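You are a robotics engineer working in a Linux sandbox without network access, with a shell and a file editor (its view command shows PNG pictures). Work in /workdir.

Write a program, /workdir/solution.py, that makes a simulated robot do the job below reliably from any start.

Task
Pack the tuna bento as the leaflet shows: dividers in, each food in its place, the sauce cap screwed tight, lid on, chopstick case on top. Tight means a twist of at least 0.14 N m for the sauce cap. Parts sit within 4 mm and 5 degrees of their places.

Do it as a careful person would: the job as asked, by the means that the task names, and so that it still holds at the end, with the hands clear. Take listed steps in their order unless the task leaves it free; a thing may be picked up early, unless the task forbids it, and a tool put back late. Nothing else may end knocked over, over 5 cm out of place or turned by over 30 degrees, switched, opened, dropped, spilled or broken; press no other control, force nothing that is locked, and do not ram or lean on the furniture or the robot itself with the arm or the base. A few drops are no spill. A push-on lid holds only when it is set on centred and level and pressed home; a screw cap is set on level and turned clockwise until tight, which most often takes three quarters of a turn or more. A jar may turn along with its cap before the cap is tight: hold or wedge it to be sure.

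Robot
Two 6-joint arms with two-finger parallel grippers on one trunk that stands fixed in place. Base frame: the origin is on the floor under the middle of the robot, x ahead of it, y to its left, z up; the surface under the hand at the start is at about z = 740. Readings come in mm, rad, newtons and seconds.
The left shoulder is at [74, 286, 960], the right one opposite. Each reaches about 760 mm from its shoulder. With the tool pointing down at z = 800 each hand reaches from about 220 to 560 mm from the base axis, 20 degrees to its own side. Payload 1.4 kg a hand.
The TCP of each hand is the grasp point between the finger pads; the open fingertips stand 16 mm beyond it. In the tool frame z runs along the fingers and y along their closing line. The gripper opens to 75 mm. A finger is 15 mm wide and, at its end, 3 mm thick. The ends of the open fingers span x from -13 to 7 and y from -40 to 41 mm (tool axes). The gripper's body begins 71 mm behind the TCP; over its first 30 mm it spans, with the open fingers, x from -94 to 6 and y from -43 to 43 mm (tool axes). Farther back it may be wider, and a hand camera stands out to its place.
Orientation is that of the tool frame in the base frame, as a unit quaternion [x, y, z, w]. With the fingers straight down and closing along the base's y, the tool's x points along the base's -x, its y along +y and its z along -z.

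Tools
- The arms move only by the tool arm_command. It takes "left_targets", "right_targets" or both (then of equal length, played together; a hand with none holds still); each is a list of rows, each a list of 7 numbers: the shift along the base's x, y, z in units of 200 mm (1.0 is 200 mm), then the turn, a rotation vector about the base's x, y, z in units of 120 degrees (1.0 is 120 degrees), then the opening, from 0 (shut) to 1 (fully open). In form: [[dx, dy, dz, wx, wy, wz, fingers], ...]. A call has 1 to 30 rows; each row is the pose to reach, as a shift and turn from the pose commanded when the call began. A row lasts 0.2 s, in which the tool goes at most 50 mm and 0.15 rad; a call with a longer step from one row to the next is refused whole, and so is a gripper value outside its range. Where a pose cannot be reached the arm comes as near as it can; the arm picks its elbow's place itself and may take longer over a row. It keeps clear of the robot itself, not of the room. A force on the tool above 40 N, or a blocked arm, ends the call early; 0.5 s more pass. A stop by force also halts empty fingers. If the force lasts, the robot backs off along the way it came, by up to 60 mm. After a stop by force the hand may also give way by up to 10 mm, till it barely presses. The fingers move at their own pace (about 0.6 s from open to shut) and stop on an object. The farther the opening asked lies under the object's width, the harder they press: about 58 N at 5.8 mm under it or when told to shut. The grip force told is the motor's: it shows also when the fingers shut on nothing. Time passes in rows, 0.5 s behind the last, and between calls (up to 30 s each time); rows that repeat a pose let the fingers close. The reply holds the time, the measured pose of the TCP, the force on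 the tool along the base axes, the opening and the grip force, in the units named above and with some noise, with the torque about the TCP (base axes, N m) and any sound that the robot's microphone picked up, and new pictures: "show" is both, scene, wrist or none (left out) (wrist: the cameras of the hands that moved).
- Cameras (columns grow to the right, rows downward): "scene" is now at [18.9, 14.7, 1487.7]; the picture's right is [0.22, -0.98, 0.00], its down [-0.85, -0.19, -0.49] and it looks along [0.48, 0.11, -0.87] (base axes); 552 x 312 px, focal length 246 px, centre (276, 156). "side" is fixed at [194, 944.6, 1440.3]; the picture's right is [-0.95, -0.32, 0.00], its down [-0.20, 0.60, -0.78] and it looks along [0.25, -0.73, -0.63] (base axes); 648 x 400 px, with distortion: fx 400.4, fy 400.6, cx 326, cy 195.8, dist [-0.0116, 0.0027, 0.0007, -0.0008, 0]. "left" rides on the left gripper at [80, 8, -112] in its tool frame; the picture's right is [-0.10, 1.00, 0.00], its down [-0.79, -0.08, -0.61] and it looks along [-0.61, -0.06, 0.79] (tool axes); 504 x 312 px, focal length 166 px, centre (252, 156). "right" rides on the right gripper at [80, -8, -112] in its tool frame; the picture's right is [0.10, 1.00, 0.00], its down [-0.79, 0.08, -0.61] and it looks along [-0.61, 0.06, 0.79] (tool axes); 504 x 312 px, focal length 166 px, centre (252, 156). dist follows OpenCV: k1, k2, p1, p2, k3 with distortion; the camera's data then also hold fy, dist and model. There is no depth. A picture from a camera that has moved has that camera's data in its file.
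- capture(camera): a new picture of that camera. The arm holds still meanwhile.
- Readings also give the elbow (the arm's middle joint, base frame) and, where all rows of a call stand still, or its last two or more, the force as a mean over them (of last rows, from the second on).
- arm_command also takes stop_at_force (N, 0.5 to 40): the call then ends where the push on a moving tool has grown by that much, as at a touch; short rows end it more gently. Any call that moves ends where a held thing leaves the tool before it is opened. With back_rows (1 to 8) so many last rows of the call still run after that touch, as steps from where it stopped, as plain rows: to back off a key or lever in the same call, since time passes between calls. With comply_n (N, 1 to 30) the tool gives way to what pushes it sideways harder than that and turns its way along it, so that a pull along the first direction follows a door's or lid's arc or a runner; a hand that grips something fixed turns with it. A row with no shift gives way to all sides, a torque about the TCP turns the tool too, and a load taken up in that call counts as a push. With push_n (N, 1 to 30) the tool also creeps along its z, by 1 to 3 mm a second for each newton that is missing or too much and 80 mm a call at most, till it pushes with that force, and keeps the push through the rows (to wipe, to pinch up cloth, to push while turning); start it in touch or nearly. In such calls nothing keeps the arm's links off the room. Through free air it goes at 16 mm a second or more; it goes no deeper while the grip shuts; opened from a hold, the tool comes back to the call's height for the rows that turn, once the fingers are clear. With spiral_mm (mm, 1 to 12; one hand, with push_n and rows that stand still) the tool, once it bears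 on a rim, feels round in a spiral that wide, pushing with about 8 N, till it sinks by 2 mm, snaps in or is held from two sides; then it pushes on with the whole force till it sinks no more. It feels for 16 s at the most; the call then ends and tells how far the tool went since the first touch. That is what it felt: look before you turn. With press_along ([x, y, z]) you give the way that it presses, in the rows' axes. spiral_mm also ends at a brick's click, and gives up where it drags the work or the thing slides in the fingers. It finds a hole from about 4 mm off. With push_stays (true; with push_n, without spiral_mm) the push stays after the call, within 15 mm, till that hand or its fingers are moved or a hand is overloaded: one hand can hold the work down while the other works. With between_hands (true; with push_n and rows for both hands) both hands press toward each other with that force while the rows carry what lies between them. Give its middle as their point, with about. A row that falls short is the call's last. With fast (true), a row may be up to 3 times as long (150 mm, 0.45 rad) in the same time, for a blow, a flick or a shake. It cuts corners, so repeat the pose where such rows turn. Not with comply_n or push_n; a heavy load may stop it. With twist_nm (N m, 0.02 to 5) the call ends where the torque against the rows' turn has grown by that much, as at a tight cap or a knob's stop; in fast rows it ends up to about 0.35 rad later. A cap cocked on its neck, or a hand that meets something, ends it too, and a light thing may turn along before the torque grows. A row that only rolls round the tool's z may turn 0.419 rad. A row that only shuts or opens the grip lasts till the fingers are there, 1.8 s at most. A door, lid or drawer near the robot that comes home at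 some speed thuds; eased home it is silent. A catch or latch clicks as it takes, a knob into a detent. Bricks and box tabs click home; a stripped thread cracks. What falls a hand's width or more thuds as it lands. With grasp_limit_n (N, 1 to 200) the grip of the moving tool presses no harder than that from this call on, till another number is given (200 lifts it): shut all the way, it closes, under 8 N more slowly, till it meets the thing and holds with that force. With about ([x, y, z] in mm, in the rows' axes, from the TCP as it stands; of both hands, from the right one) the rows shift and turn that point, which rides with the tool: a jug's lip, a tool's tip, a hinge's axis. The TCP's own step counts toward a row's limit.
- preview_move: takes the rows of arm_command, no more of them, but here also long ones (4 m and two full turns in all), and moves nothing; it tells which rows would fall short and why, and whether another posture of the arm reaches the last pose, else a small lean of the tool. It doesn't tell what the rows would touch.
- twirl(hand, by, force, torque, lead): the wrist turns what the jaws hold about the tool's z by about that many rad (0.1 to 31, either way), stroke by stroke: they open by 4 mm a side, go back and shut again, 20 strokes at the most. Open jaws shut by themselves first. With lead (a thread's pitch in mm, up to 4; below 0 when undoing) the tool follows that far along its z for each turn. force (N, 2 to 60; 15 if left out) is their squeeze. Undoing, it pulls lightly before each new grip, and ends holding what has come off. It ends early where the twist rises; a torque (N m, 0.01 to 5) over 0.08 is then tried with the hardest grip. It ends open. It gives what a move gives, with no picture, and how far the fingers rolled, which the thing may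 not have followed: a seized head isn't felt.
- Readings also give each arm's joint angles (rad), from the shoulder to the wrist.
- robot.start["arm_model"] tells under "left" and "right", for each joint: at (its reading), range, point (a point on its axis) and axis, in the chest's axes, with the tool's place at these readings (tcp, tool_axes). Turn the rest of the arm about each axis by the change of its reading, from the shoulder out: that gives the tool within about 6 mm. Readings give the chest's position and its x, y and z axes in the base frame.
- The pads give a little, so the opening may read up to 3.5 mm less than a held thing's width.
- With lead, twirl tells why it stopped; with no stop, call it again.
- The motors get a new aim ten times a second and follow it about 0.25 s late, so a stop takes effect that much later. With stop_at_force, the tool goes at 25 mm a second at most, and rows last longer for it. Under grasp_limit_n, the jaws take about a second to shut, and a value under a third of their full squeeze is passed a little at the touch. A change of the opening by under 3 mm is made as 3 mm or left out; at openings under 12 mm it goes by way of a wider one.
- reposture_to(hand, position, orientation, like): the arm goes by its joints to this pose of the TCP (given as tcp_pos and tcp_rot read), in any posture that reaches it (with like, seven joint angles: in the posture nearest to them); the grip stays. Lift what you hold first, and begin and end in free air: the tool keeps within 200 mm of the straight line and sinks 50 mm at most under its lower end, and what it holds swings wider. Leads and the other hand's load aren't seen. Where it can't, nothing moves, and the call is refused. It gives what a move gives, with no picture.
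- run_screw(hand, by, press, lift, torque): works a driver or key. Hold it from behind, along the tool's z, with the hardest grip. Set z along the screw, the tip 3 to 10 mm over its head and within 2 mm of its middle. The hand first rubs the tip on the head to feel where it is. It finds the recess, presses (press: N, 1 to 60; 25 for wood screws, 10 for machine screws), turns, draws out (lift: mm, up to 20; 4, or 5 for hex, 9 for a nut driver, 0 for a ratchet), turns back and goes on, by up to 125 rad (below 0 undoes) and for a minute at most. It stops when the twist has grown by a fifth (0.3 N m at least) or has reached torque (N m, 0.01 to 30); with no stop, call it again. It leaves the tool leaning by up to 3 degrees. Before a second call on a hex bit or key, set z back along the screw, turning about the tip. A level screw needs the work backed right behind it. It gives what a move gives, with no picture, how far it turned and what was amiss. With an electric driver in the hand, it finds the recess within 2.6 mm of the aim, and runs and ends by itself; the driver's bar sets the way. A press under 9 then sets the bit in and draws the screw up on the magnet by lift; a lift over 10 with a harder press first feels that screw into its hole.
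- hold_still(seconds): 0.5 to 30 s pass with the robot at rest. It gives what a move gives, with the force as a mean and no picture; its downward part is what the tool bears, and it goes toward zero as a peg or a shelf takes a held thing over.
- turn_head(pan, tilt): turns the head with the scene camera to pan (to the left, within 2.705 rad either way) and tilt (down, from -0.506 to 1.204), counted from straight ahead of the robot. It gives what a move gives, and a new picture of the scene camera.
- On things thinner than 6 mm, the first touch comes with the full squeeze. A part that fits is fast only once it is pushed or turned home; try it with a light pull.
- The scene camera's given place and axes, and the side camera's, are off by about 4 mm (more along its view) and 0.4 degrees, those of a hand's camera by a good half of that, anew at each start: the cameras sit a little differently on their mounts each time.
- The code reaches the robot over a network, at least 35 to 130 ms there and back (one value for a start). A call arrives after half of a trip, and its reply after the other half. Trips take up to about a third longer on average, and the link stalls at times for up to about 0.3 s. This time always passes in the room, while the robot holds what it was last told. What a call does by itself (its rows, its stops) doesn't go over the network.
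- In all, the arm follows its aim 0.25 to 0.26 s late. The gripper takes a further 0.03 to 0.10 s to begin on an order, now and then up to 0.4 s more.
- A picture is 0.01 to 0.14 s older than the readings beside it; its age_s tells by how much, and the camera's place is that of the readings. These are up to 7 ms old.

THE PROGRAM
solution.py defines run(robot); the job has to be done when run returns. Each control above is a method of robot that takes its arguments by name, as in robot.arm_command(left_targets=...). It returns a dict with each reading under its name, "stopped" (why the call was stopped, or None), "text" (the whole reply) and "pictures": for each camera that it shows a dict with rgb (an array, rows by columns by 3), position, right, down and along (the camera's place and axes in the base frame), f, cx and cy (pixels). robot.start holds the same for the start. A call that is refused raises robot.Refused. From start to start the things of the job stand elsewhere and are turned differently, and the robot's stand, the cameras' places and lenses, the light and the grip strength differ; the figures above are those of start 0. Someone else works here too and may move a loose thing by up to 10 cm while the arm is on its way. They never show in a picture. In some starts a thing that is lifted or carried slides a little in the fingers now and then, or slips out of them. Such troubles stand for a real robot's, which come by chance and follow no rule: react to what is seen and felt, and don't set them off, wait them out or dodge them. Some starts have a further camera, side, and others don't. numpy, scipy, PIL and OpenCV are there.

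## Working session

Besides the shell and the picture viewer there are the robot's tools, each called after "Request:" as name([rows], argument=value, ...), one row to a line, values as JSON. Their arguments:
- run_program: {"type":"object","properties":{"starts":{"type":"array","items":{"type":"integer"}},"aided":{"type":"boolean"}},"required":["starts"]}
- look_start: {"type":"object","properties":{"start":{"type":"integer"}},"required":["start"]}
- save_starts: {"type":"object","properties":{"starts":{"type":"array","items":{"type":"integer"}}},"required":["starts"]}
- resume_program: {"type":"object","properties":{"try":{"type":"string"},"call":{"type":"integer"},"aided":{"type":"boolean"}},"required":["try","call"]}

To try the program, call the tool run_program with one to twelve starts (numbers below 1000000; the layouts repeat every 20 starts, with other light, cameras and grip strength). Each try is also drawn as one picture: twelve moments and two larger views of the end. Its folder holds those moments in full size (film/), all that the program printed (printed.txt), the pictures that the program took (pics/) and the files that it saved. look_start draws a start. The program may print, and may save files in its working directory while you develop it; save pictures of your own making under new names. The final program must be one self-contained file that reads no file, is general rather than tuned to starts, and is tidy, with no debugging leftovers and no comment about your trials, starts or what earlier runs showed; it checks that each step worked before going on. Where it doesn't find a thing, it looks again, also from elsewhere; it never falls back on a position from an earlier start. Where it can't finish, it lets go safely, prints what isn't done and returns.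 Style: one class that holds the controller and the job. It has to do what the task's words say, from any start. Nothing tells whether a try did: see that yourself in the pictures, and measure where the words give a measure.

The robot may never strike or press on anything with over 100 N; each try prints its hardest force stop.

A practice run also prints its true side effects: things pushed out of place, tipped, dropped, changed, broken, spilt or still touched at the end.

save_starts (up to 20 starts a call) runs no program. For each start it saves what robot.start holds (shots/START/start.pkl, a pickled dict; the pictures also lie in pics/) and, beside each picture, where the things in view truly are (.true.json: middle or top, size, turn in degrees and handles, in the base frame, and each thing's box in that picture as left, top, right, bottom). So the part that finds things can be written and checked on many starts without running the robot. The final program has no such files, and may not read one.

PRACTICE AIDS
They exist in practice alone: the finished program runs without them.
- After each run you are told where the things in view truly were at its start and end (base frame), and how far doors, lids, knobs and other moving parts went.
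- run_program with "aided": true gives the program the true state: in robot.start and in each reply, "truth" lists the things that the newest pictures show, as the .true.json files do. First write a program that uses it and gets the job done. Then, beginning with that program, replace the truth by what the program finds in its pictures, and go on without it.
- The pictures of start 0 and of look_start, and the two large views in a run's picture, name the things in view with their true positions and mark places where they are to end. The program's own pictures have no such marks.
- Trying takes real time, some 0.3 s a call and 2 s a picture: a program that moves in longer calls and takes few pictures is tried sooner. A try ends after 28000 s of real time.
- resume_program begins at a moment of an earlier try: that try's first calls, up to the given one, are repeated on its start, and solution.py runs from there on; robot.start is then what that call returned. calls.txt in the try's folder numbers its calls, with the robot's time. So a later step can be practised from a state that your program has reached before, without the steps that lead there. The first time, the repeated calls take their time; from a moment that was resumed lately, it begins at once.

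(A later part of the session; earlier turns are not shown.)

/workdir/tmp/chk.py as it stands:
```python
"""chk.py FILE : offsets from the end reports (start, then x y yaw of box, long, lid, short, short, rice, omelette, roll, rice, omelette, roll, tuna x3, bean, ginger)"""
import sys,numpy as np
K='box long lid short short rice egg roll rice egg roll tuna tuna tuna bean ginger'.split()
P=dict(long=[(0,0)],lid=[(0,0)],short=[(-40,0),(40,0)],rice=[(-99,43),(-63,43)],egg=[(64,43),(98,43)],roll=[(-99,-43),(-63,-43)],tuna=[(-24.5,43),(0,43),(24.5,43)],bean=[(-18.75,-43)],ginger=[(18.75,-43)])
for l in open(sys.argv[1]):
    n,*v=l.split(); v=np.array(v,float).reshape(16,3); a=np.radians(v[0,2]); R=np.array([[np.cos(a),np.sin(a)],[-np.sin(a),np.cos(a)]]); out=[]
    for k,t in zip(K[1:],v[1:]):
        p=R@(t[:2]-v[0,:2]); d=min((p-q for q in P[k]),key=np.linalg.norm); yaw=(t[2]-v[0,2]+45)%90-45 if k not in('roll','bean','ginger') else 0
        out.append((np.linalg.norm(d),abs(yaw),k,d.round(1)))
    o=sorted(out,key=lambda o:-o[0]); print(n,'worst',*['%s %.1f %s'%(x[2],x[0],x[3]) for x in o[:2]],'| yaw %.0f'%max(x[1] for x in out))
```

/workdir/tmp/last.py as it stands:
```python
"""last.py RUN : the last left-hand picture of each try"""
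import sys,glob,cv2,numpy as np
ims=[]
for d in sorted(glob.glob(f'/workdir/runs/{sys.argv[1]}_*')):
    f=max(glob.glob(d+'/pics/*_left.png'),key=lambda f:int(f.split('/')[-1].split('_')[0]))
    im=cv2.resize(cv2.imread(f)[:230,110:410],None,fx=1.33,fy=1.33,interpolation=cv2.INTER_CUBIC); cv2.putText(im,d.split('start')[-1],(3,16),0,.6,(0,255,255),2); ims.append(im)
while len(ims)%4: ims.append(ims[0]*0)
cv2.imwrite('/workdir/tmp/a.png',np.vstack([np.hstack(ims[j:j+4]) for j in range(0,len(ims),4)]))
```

View /workdir/runs/083_start810/film.png

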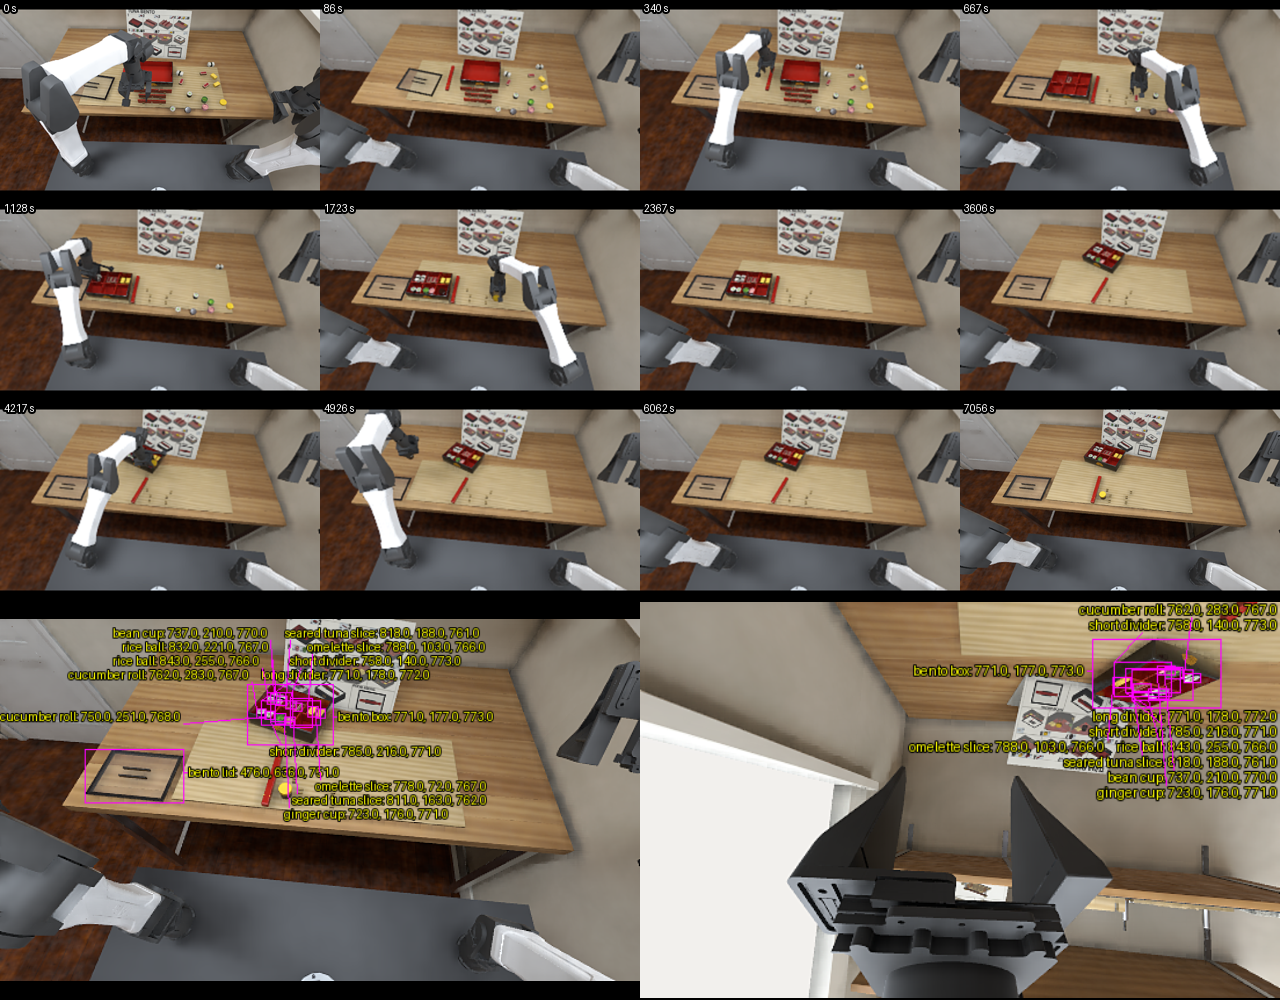

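```bash
cd /workdir && cat > tmp/r083.txt <<'EOF'
802 456 302 -90 457 302 90 457 301 -90 456 262 0 457 343 -1 499 363 90 499 240 -90 414 399 77 498 398 90 497 204 90 415 366 107 497 325 -91 498 277 -90 498 302 90 415 323 50 414 286 -100
807 499 269 91 500 269 -89 500 268 91 499 309 1 500 229 1 458 170 91 453 366 -89 544 209 8 458 207 91 455 333 92 543 174 -42 457 245 -89 456 291 91 459 269 91 544 252 -33 543 289 172
808 488 419 -76 489 419 -76 489 418 -76 480 458 14 498 379 14 508 523 -77 544 368 -76 433 468 -78 516 488 104 554 334 103 424 502 -126 535 407 103 524 452 104 531 429 -76 443 427 -66 450 390 179
809 496 304 91 496 304 -89 495 305 91 496 344 1 497 263 0 454 241 90 453 367 91 538 242 -172 452 207 -89 451 401 91 541 208 -2 453 281 -89 452 327 -89 452 305 -89 539 285 5 538 323 86
813 465 273 90 465 272 90 464 274 -90 466 231 0 465 312 1 423 211 -89 422 336 -90 509 175 153 423 175 90 422 371 -89 507 208 0 423 250 90 423 296 90 420 273 90 508 254 -103 508 291 33
816 457 289 -90 457 288 -90 457 288 90 457 328 0 457 248 0 501 385 -90 499 226 90 413 350 -1 499 351 90 500 191 90 414 386 -60 499 312 -90 499 263 -90 499 287 90 415 307 0 413 269 131
817 467 364 -75 467 364 -75 468 363 -75 457 404 15 477 325 15 492 435 105 524 312 -75 401 447 103 483 470 -75 533 280 -75 409 413 31 502 398 -75 508 377 -75 515 352 -75 421 371 101 430 335 -73
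815 486 448 -60 486 448 -60 485 448 -60 466 482 30 506 413 30 474 555 -60 555 414 119 418 483 105 493 523 120 572 384 119 400 511 -137 511 490 -60 536 447 -60 523 470 120 439 443 -74 458 410 -29
819 494 320 -91 495 320 -91 495 319 89 495 361 -1 494 279 -1 538 417 89 536 254 -91 453 417 16 538 382 -91 534 222 89 453 383 -61 537 343 -91 537 295 89 537 318 -91 453 339 74 452 302 -122
818 513 303 -90 513 303 -90 513 302 -90 513 343 -1 513 262 0 558 400 -90 555 239 -90 470 401 92 556 364 90 555 205 -90 471 365 -81 556 325 89 555 301 -91 554 277 -90 471 322 -67 469 284 90
800 506 264 -91 507 264 -91 507 263 89 508 305 -1 506 223 -1 550 360 -91 548 201 89 466 327 -163 551 324 -91 548 167 89 465 363 149 549 289 89 547 239 -91 548 265 89 464 283 -29 463 246 6
EOF
python tmp/chk.py tmp/r083.txt; python tmp/last.py 083; cp tmp/a.png tmp/ends083.png
grep -il crack runs/083_*/printed.txt; cmp solution.py runs/083_start802/solution.py && echo same
awk '$2>1850 && $2<2150' runs/083_start810/calls.txt | awk '{printf "%s:%s:%s ", $1,$2,substr($4,1,3)}' | cut -c1-3500; echo; ls runs/083_start810/pics | sed -n '1000,1010p'; cat runs/083_start810/pics/$(ls runs/083_start810/pics | grep json | sed -n '500p') | head -c 600
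```

```text
802 worst rice 3.2 [ 3. -1.] bean 3.0 [-2.3  2. ] | yaw 1
807 worst roll 3.3 [3.2 0.7] tuna 3.1 [ 0.7 -3. ] | yaw 1
808 worst rice 3.3 [2.9 1.6] roll 3.1 [3. 1.] | yaw 1
809 worst rice 3.9 [2.8 2.7] tuna 2.3 [2.3 0.4] | yaw 1
813 worst short 2.2 [-2. -1.] roll 2.2 [-2.  1.] | yaw 1
816 worst rice 3.2 [3. 1.] tuna 2.2 [ 2. -1.] | yaw 0
817 worst tuna 1.9 [-1.9 -0. ] roll 1.9 [1.7 0.7] | yaw 0
815 worst roll 2.1 [-1.3  1.6] rice 1.6 [1.5 0.6] | yaw 1
819 worst roll 2.7 [2.7 0.3] bean 1.7 [0.5 1.7] | yaw 0
818 worst rice 2.8 [2. 2.] tuna 2.5 [2.5 0. ] | yaw 1
800 worst rice 2.4 [2.2 0.9] rice 2.3 [ 2.2 -0.7] | yaw 0
same
1050:1851.5:arm 1051:1851.6:cap 1052:1854.7:arm 1053:1856.1:arm 1054:1857.3:arm 1055:1858.6:arm 1056:1859.8:arm 1057:1861.0:arm 1058:1862.2:arm 1059:1863.5:arm 1060:1864.7:arm 1061:1866.0:arm 1062:1867.2:arm 1063:1868.6:arm 1064:1872.2:arm 1065:1874.9:arm 1066:1876.1:arm 1067:1877.3:arm 1068:1878.5:arm 1069:1879.8:arm 1070:1881.0:arm 1071:1882.2:arm 1072:1883.5:arm 1073:1884.7:arm 1074:1885.9:arm 1075:1887.1:arm 1076:1888.6:arm 1077:1892.2:arm 1078:1894.8:arm 1079:1896.7:arm 1080:1897.9:arm 1081:1899.1:arm 1082:1900.4:arm 1083:1901.6:arm 1084:1902.8:arm 1085:1904.1:arm 1086:1905.3:arm 1087:1906.5:arm 1088:1907.8:arm 1089:1909.2:arm 1090:1912.8:arm 1091:1915.5:arm 1092:1916.9:arm 1093:1918.4:arm 1094:1920.0:arm 1095:1920.1:cap 1096:1921.4:arm 1097:1922.2:arm 1098:1922.3:cap 1099:1925.0:arm 1100:1926.2:arm 1101:1927.5:arm 1102:1928.7:arm 1103:1929.9:arm 1104:1931.1:arm 1105:1932.4:arm 1106:1933.6:arm 1107:1934.8:arm 1108:1936.0:arm 1109:1937.3:arm 1110:1938.7:arm 1111:1942.3:arm 1112:1944.9:arm 1113:1946.3:arm 1114:1947.5:arm 1115:1948.7:arm 1116:1950.0:arm 1117:1951.2:arm 1118:1952.5:arm 1119:1953.7:arm 1120:1954.9:arm 1121:1956.2:arm 1122:1957.4:arm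 1123:1958.8:arm 1124:1962.4:arm 1125:1965.1:arm 1126:1966.8:arm 1127:1968.0:arm 1128:1969.3:arm 1129:1970.5:arm 1130:1971.7:arm 1131:1973.0:arm 1132:1974.3:arm 1133:1975.6:arm 1134:1976.9:arm 1135:1978.1:arm 1136:1979.5:arm 1137:1983.2:arm 1138:1986.0:arm 1139:1987.2:arm 1140:1988.4:arm 1141:1989.7:arm 1142:1990.9:arm 1143:1992.2:arm 1144:1993.4:arm 1145:1994.6:arm 1146:1996.6:arm 1147:1997.9:arm 1148:1999.1:arm 1149:2000.5:arm 1150:2004.2:arm 1151:2007.0:arm 1152:2008.2:arm 1153:2009.5:arm 1154:2010.7:arm 1155:2011.9:arm 1156:2013.2:arm 1157:2014.4:arm 1158:2015.6:arm 1159:2016.9:arm 1160:2018.1:arm 1161:2019.3:arm 1162:2020.9:arm 1163:2024.5:arm 1164:2027.0:arm 1165:2029.0:arm 1166:2030.7:arm 1167:2033.3:arm 1168:2038.2:arm 1169:2039.2:rep 1170:2043.5:arm 1171:2043.6:cap 1172:2048.7:arm 1173:2048.9:cap 1174:2063.3:arm 1175:2063.4:cap 1176:2067.2:arm 1177:2067.3:cap 1178:2074.0:arm 1179:2077.3:arm 1180:2077.4:cap 1181:2092.8:arm 1182:2092.9:cap 1183:2098.8:arm 1184:2098.9:cap 1185:2102.7:arm 1186:2102.8:cap 1187:2109.6:arm 1188:2112.4:arm 1189:2112.5:cap 1190:2119.5:arm 1191:2121.5:arm 1192:2121.7:cap 1193:2128.4:arm 1194:2129.2:arm 1195:2135.0:arm 1196:2135.1:cap 1197:2138.0:arm 1198:2138.2:cap 1199:2142.1:arm 1200:2142.2:cap 1201:2146.0:arm 1202:2146.2:cap 1203:2146.3:cap 

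2177_right.png
217_left.json
217_left.png
2181_left.json
2181_left.png
2183_left.json
2183_left.png
2185_left.json
2185_left.png
2187_left.json
2187_left.png
{"position": [312.1, -407.0, 1107.4], "right": [-0.2783, 0.9595, -0.0426], "down": [0.6593, 0.2231, 0.7181], "along": [0.6986, 0.1717, -0.6947], "f": 166.2, "cx": 252.0, "cy": 156.0, "age_s": 0.039}
```

View /workdir/tmp/ends083.png

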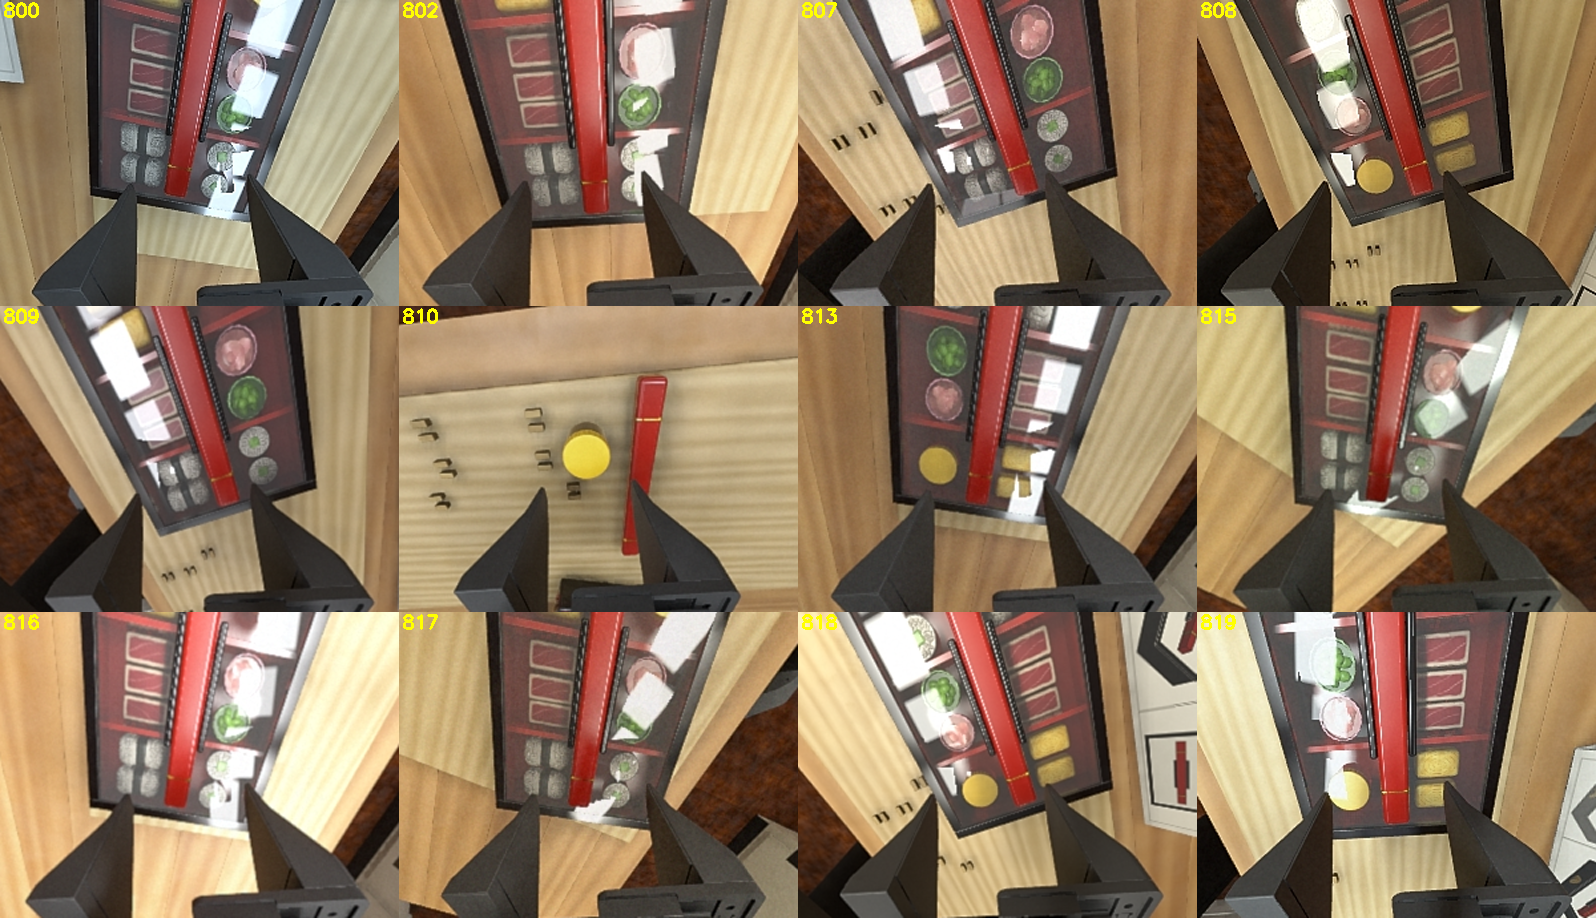

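```bash
cd /workdir && python - <<'EOF'
import glob,cv2,numpy as np
d='runs/083_start810/pics/'
F=sorted(glob.glob(d+'*.png'),key=lambda f:int(f.split('/')[-1].split('_')[0]))
n=lambda f:int(f.split('/')[-1].split('_')[0])
sel=[f for f in F if 1045<=n(f)<=1100 and 'right' in f][-3:]+[f for f in F if 1165<=n(f)<=1215 and ('left' in f or 'right' in f)][:9]
ims=[]
for f in sel:
    im=cv2.resize(cv2.imread(f),(400,248)); cv2.putText(im,f.split('/')[-1],(3,16),0,.6,(0,255,255),2); ims.append(im)
while len(ims)%4: ims.append(ims[0]*0)
cv2.imwrite('tmp/b.png',np.vstack([np.hstack(ims[j:j+4]) for j in range(0,len(ims),4)]))
EOF
cmp solution.py final_ctx22.py && echo final-unchanged; grep -nE "open\(|pickle|truth|TODO|debug|imwrite" solution.py | head; grep -c "^class " solution.py; awk 'length>120' solution.py | wc -l
```

```text
final-unchanged
1
0
Traceback (most recent call last):
  File "<stdin>", line 10, in <module>
    return _nx.concatenate(arrs, 0, dtype=dtype, casting=casting)
           ~~~~~~~~~~~~~~~^^^^^^^^^^^^^^^^^^^^^^^^^^^^^^^^^^^^^^^
ValueError: need at least one array to concatenate
```

View /workdir/tmp/b.png

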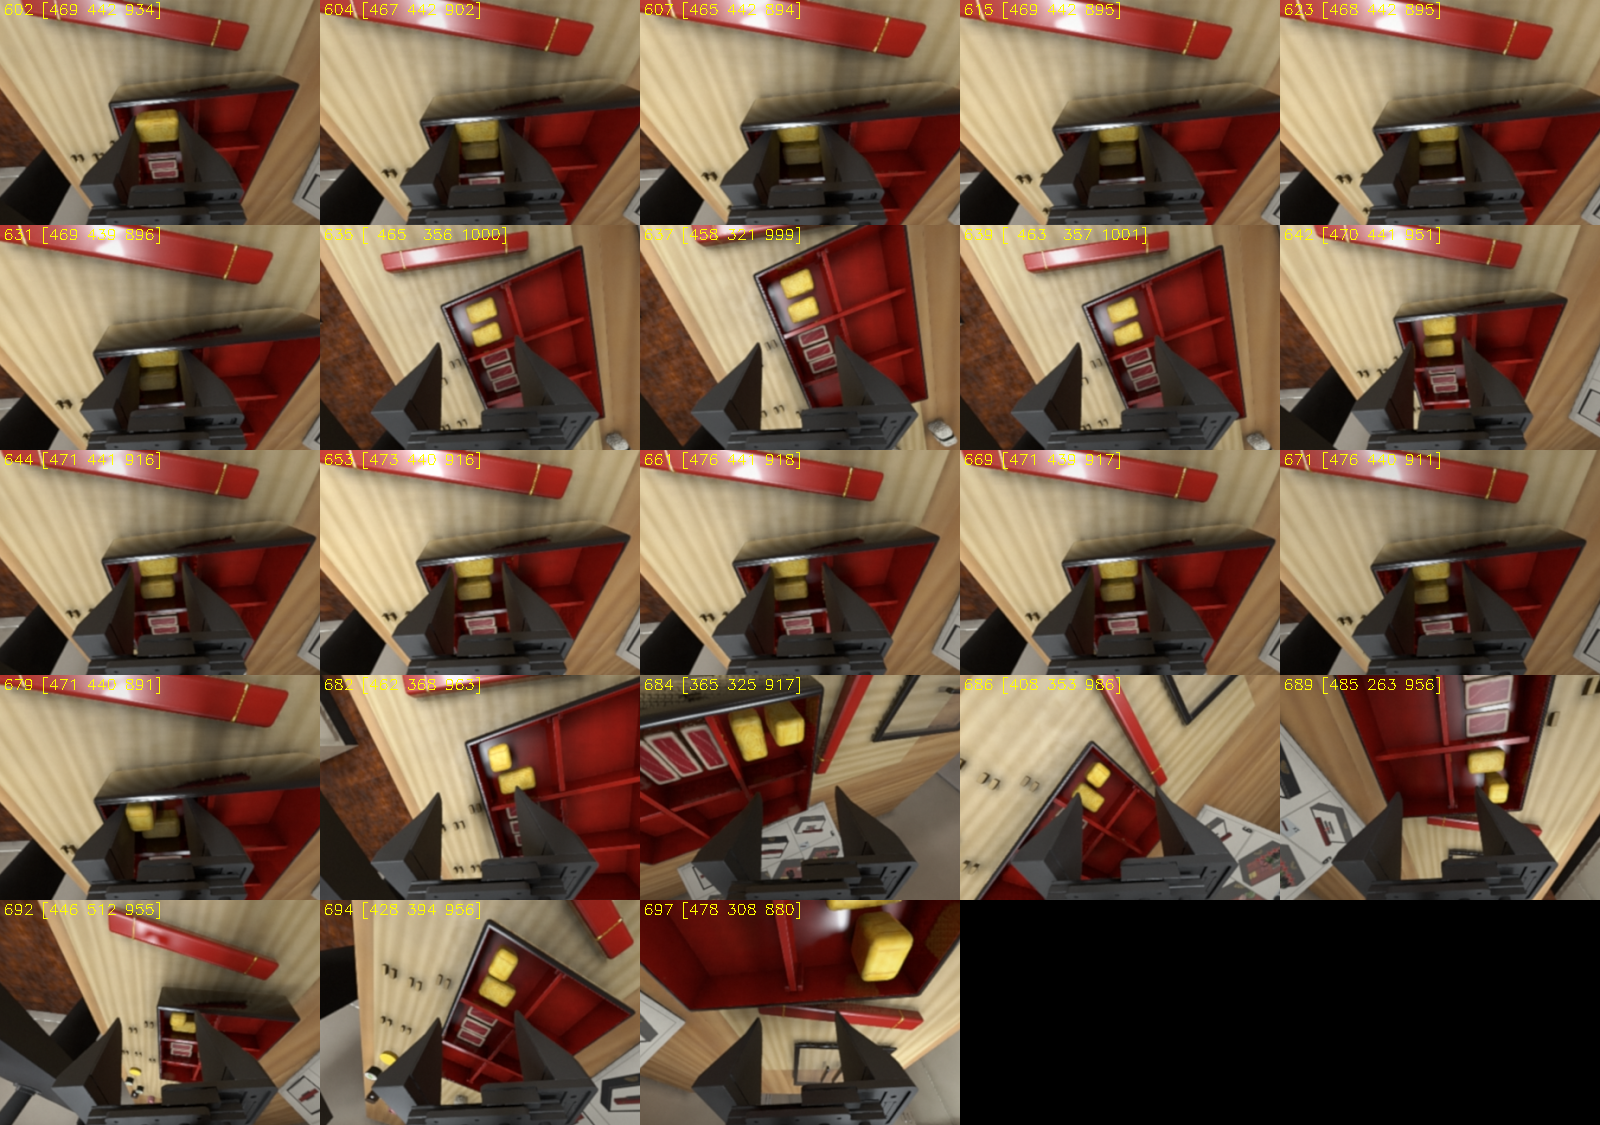

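```bash
cd /workdir && rm -f tmp/b.png && python - <<'EOF'
import glob,cv2,numpy as np,json
d='runs/083_start810/pics/'
n=lambda f:int(f.split('/')[-1].split('_')[0])
F=sorted(glob.glob(d+'*.png'),key=n)
N=[n(f) for f in F]
print(len(F),[ (a,b) for a,b in zip(N,N[1:]) if b-a>35])
gaps=[k for k in range(len(N)-1) if N[k+1]-N[k]>35]
k=gaps[-1]
sel=F[k-3:k+9]
ims=[]
for f in sel:
    im=cv2.resize(cv2.imread(f),(400,248)); cv2.putText(im,f.split('/')[-1],(3,16),0,.6,(0,255,255),2); ims.append(im)
while len(ims)%4: ims.append(ims[0]*0)
cv2.imwrite('tmp/b810.png',np.vstack([np.hstack(ims[j:j+4]) for j in range(0,len(ims),4)]))
EOF
```

```text
977 [(1109, 1154), (1157, 1232)]
```

View /workdir/tmp/b810.png

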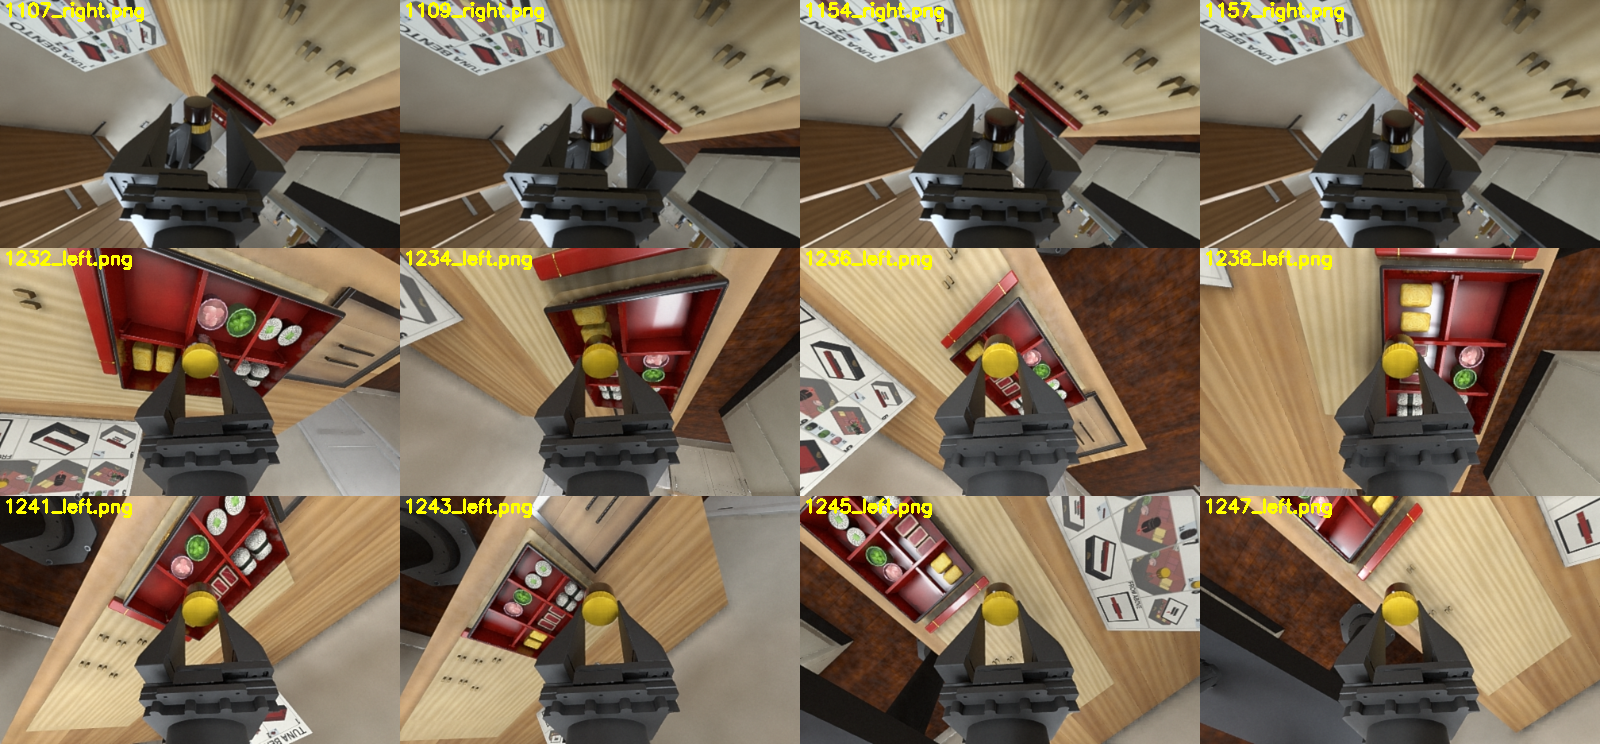

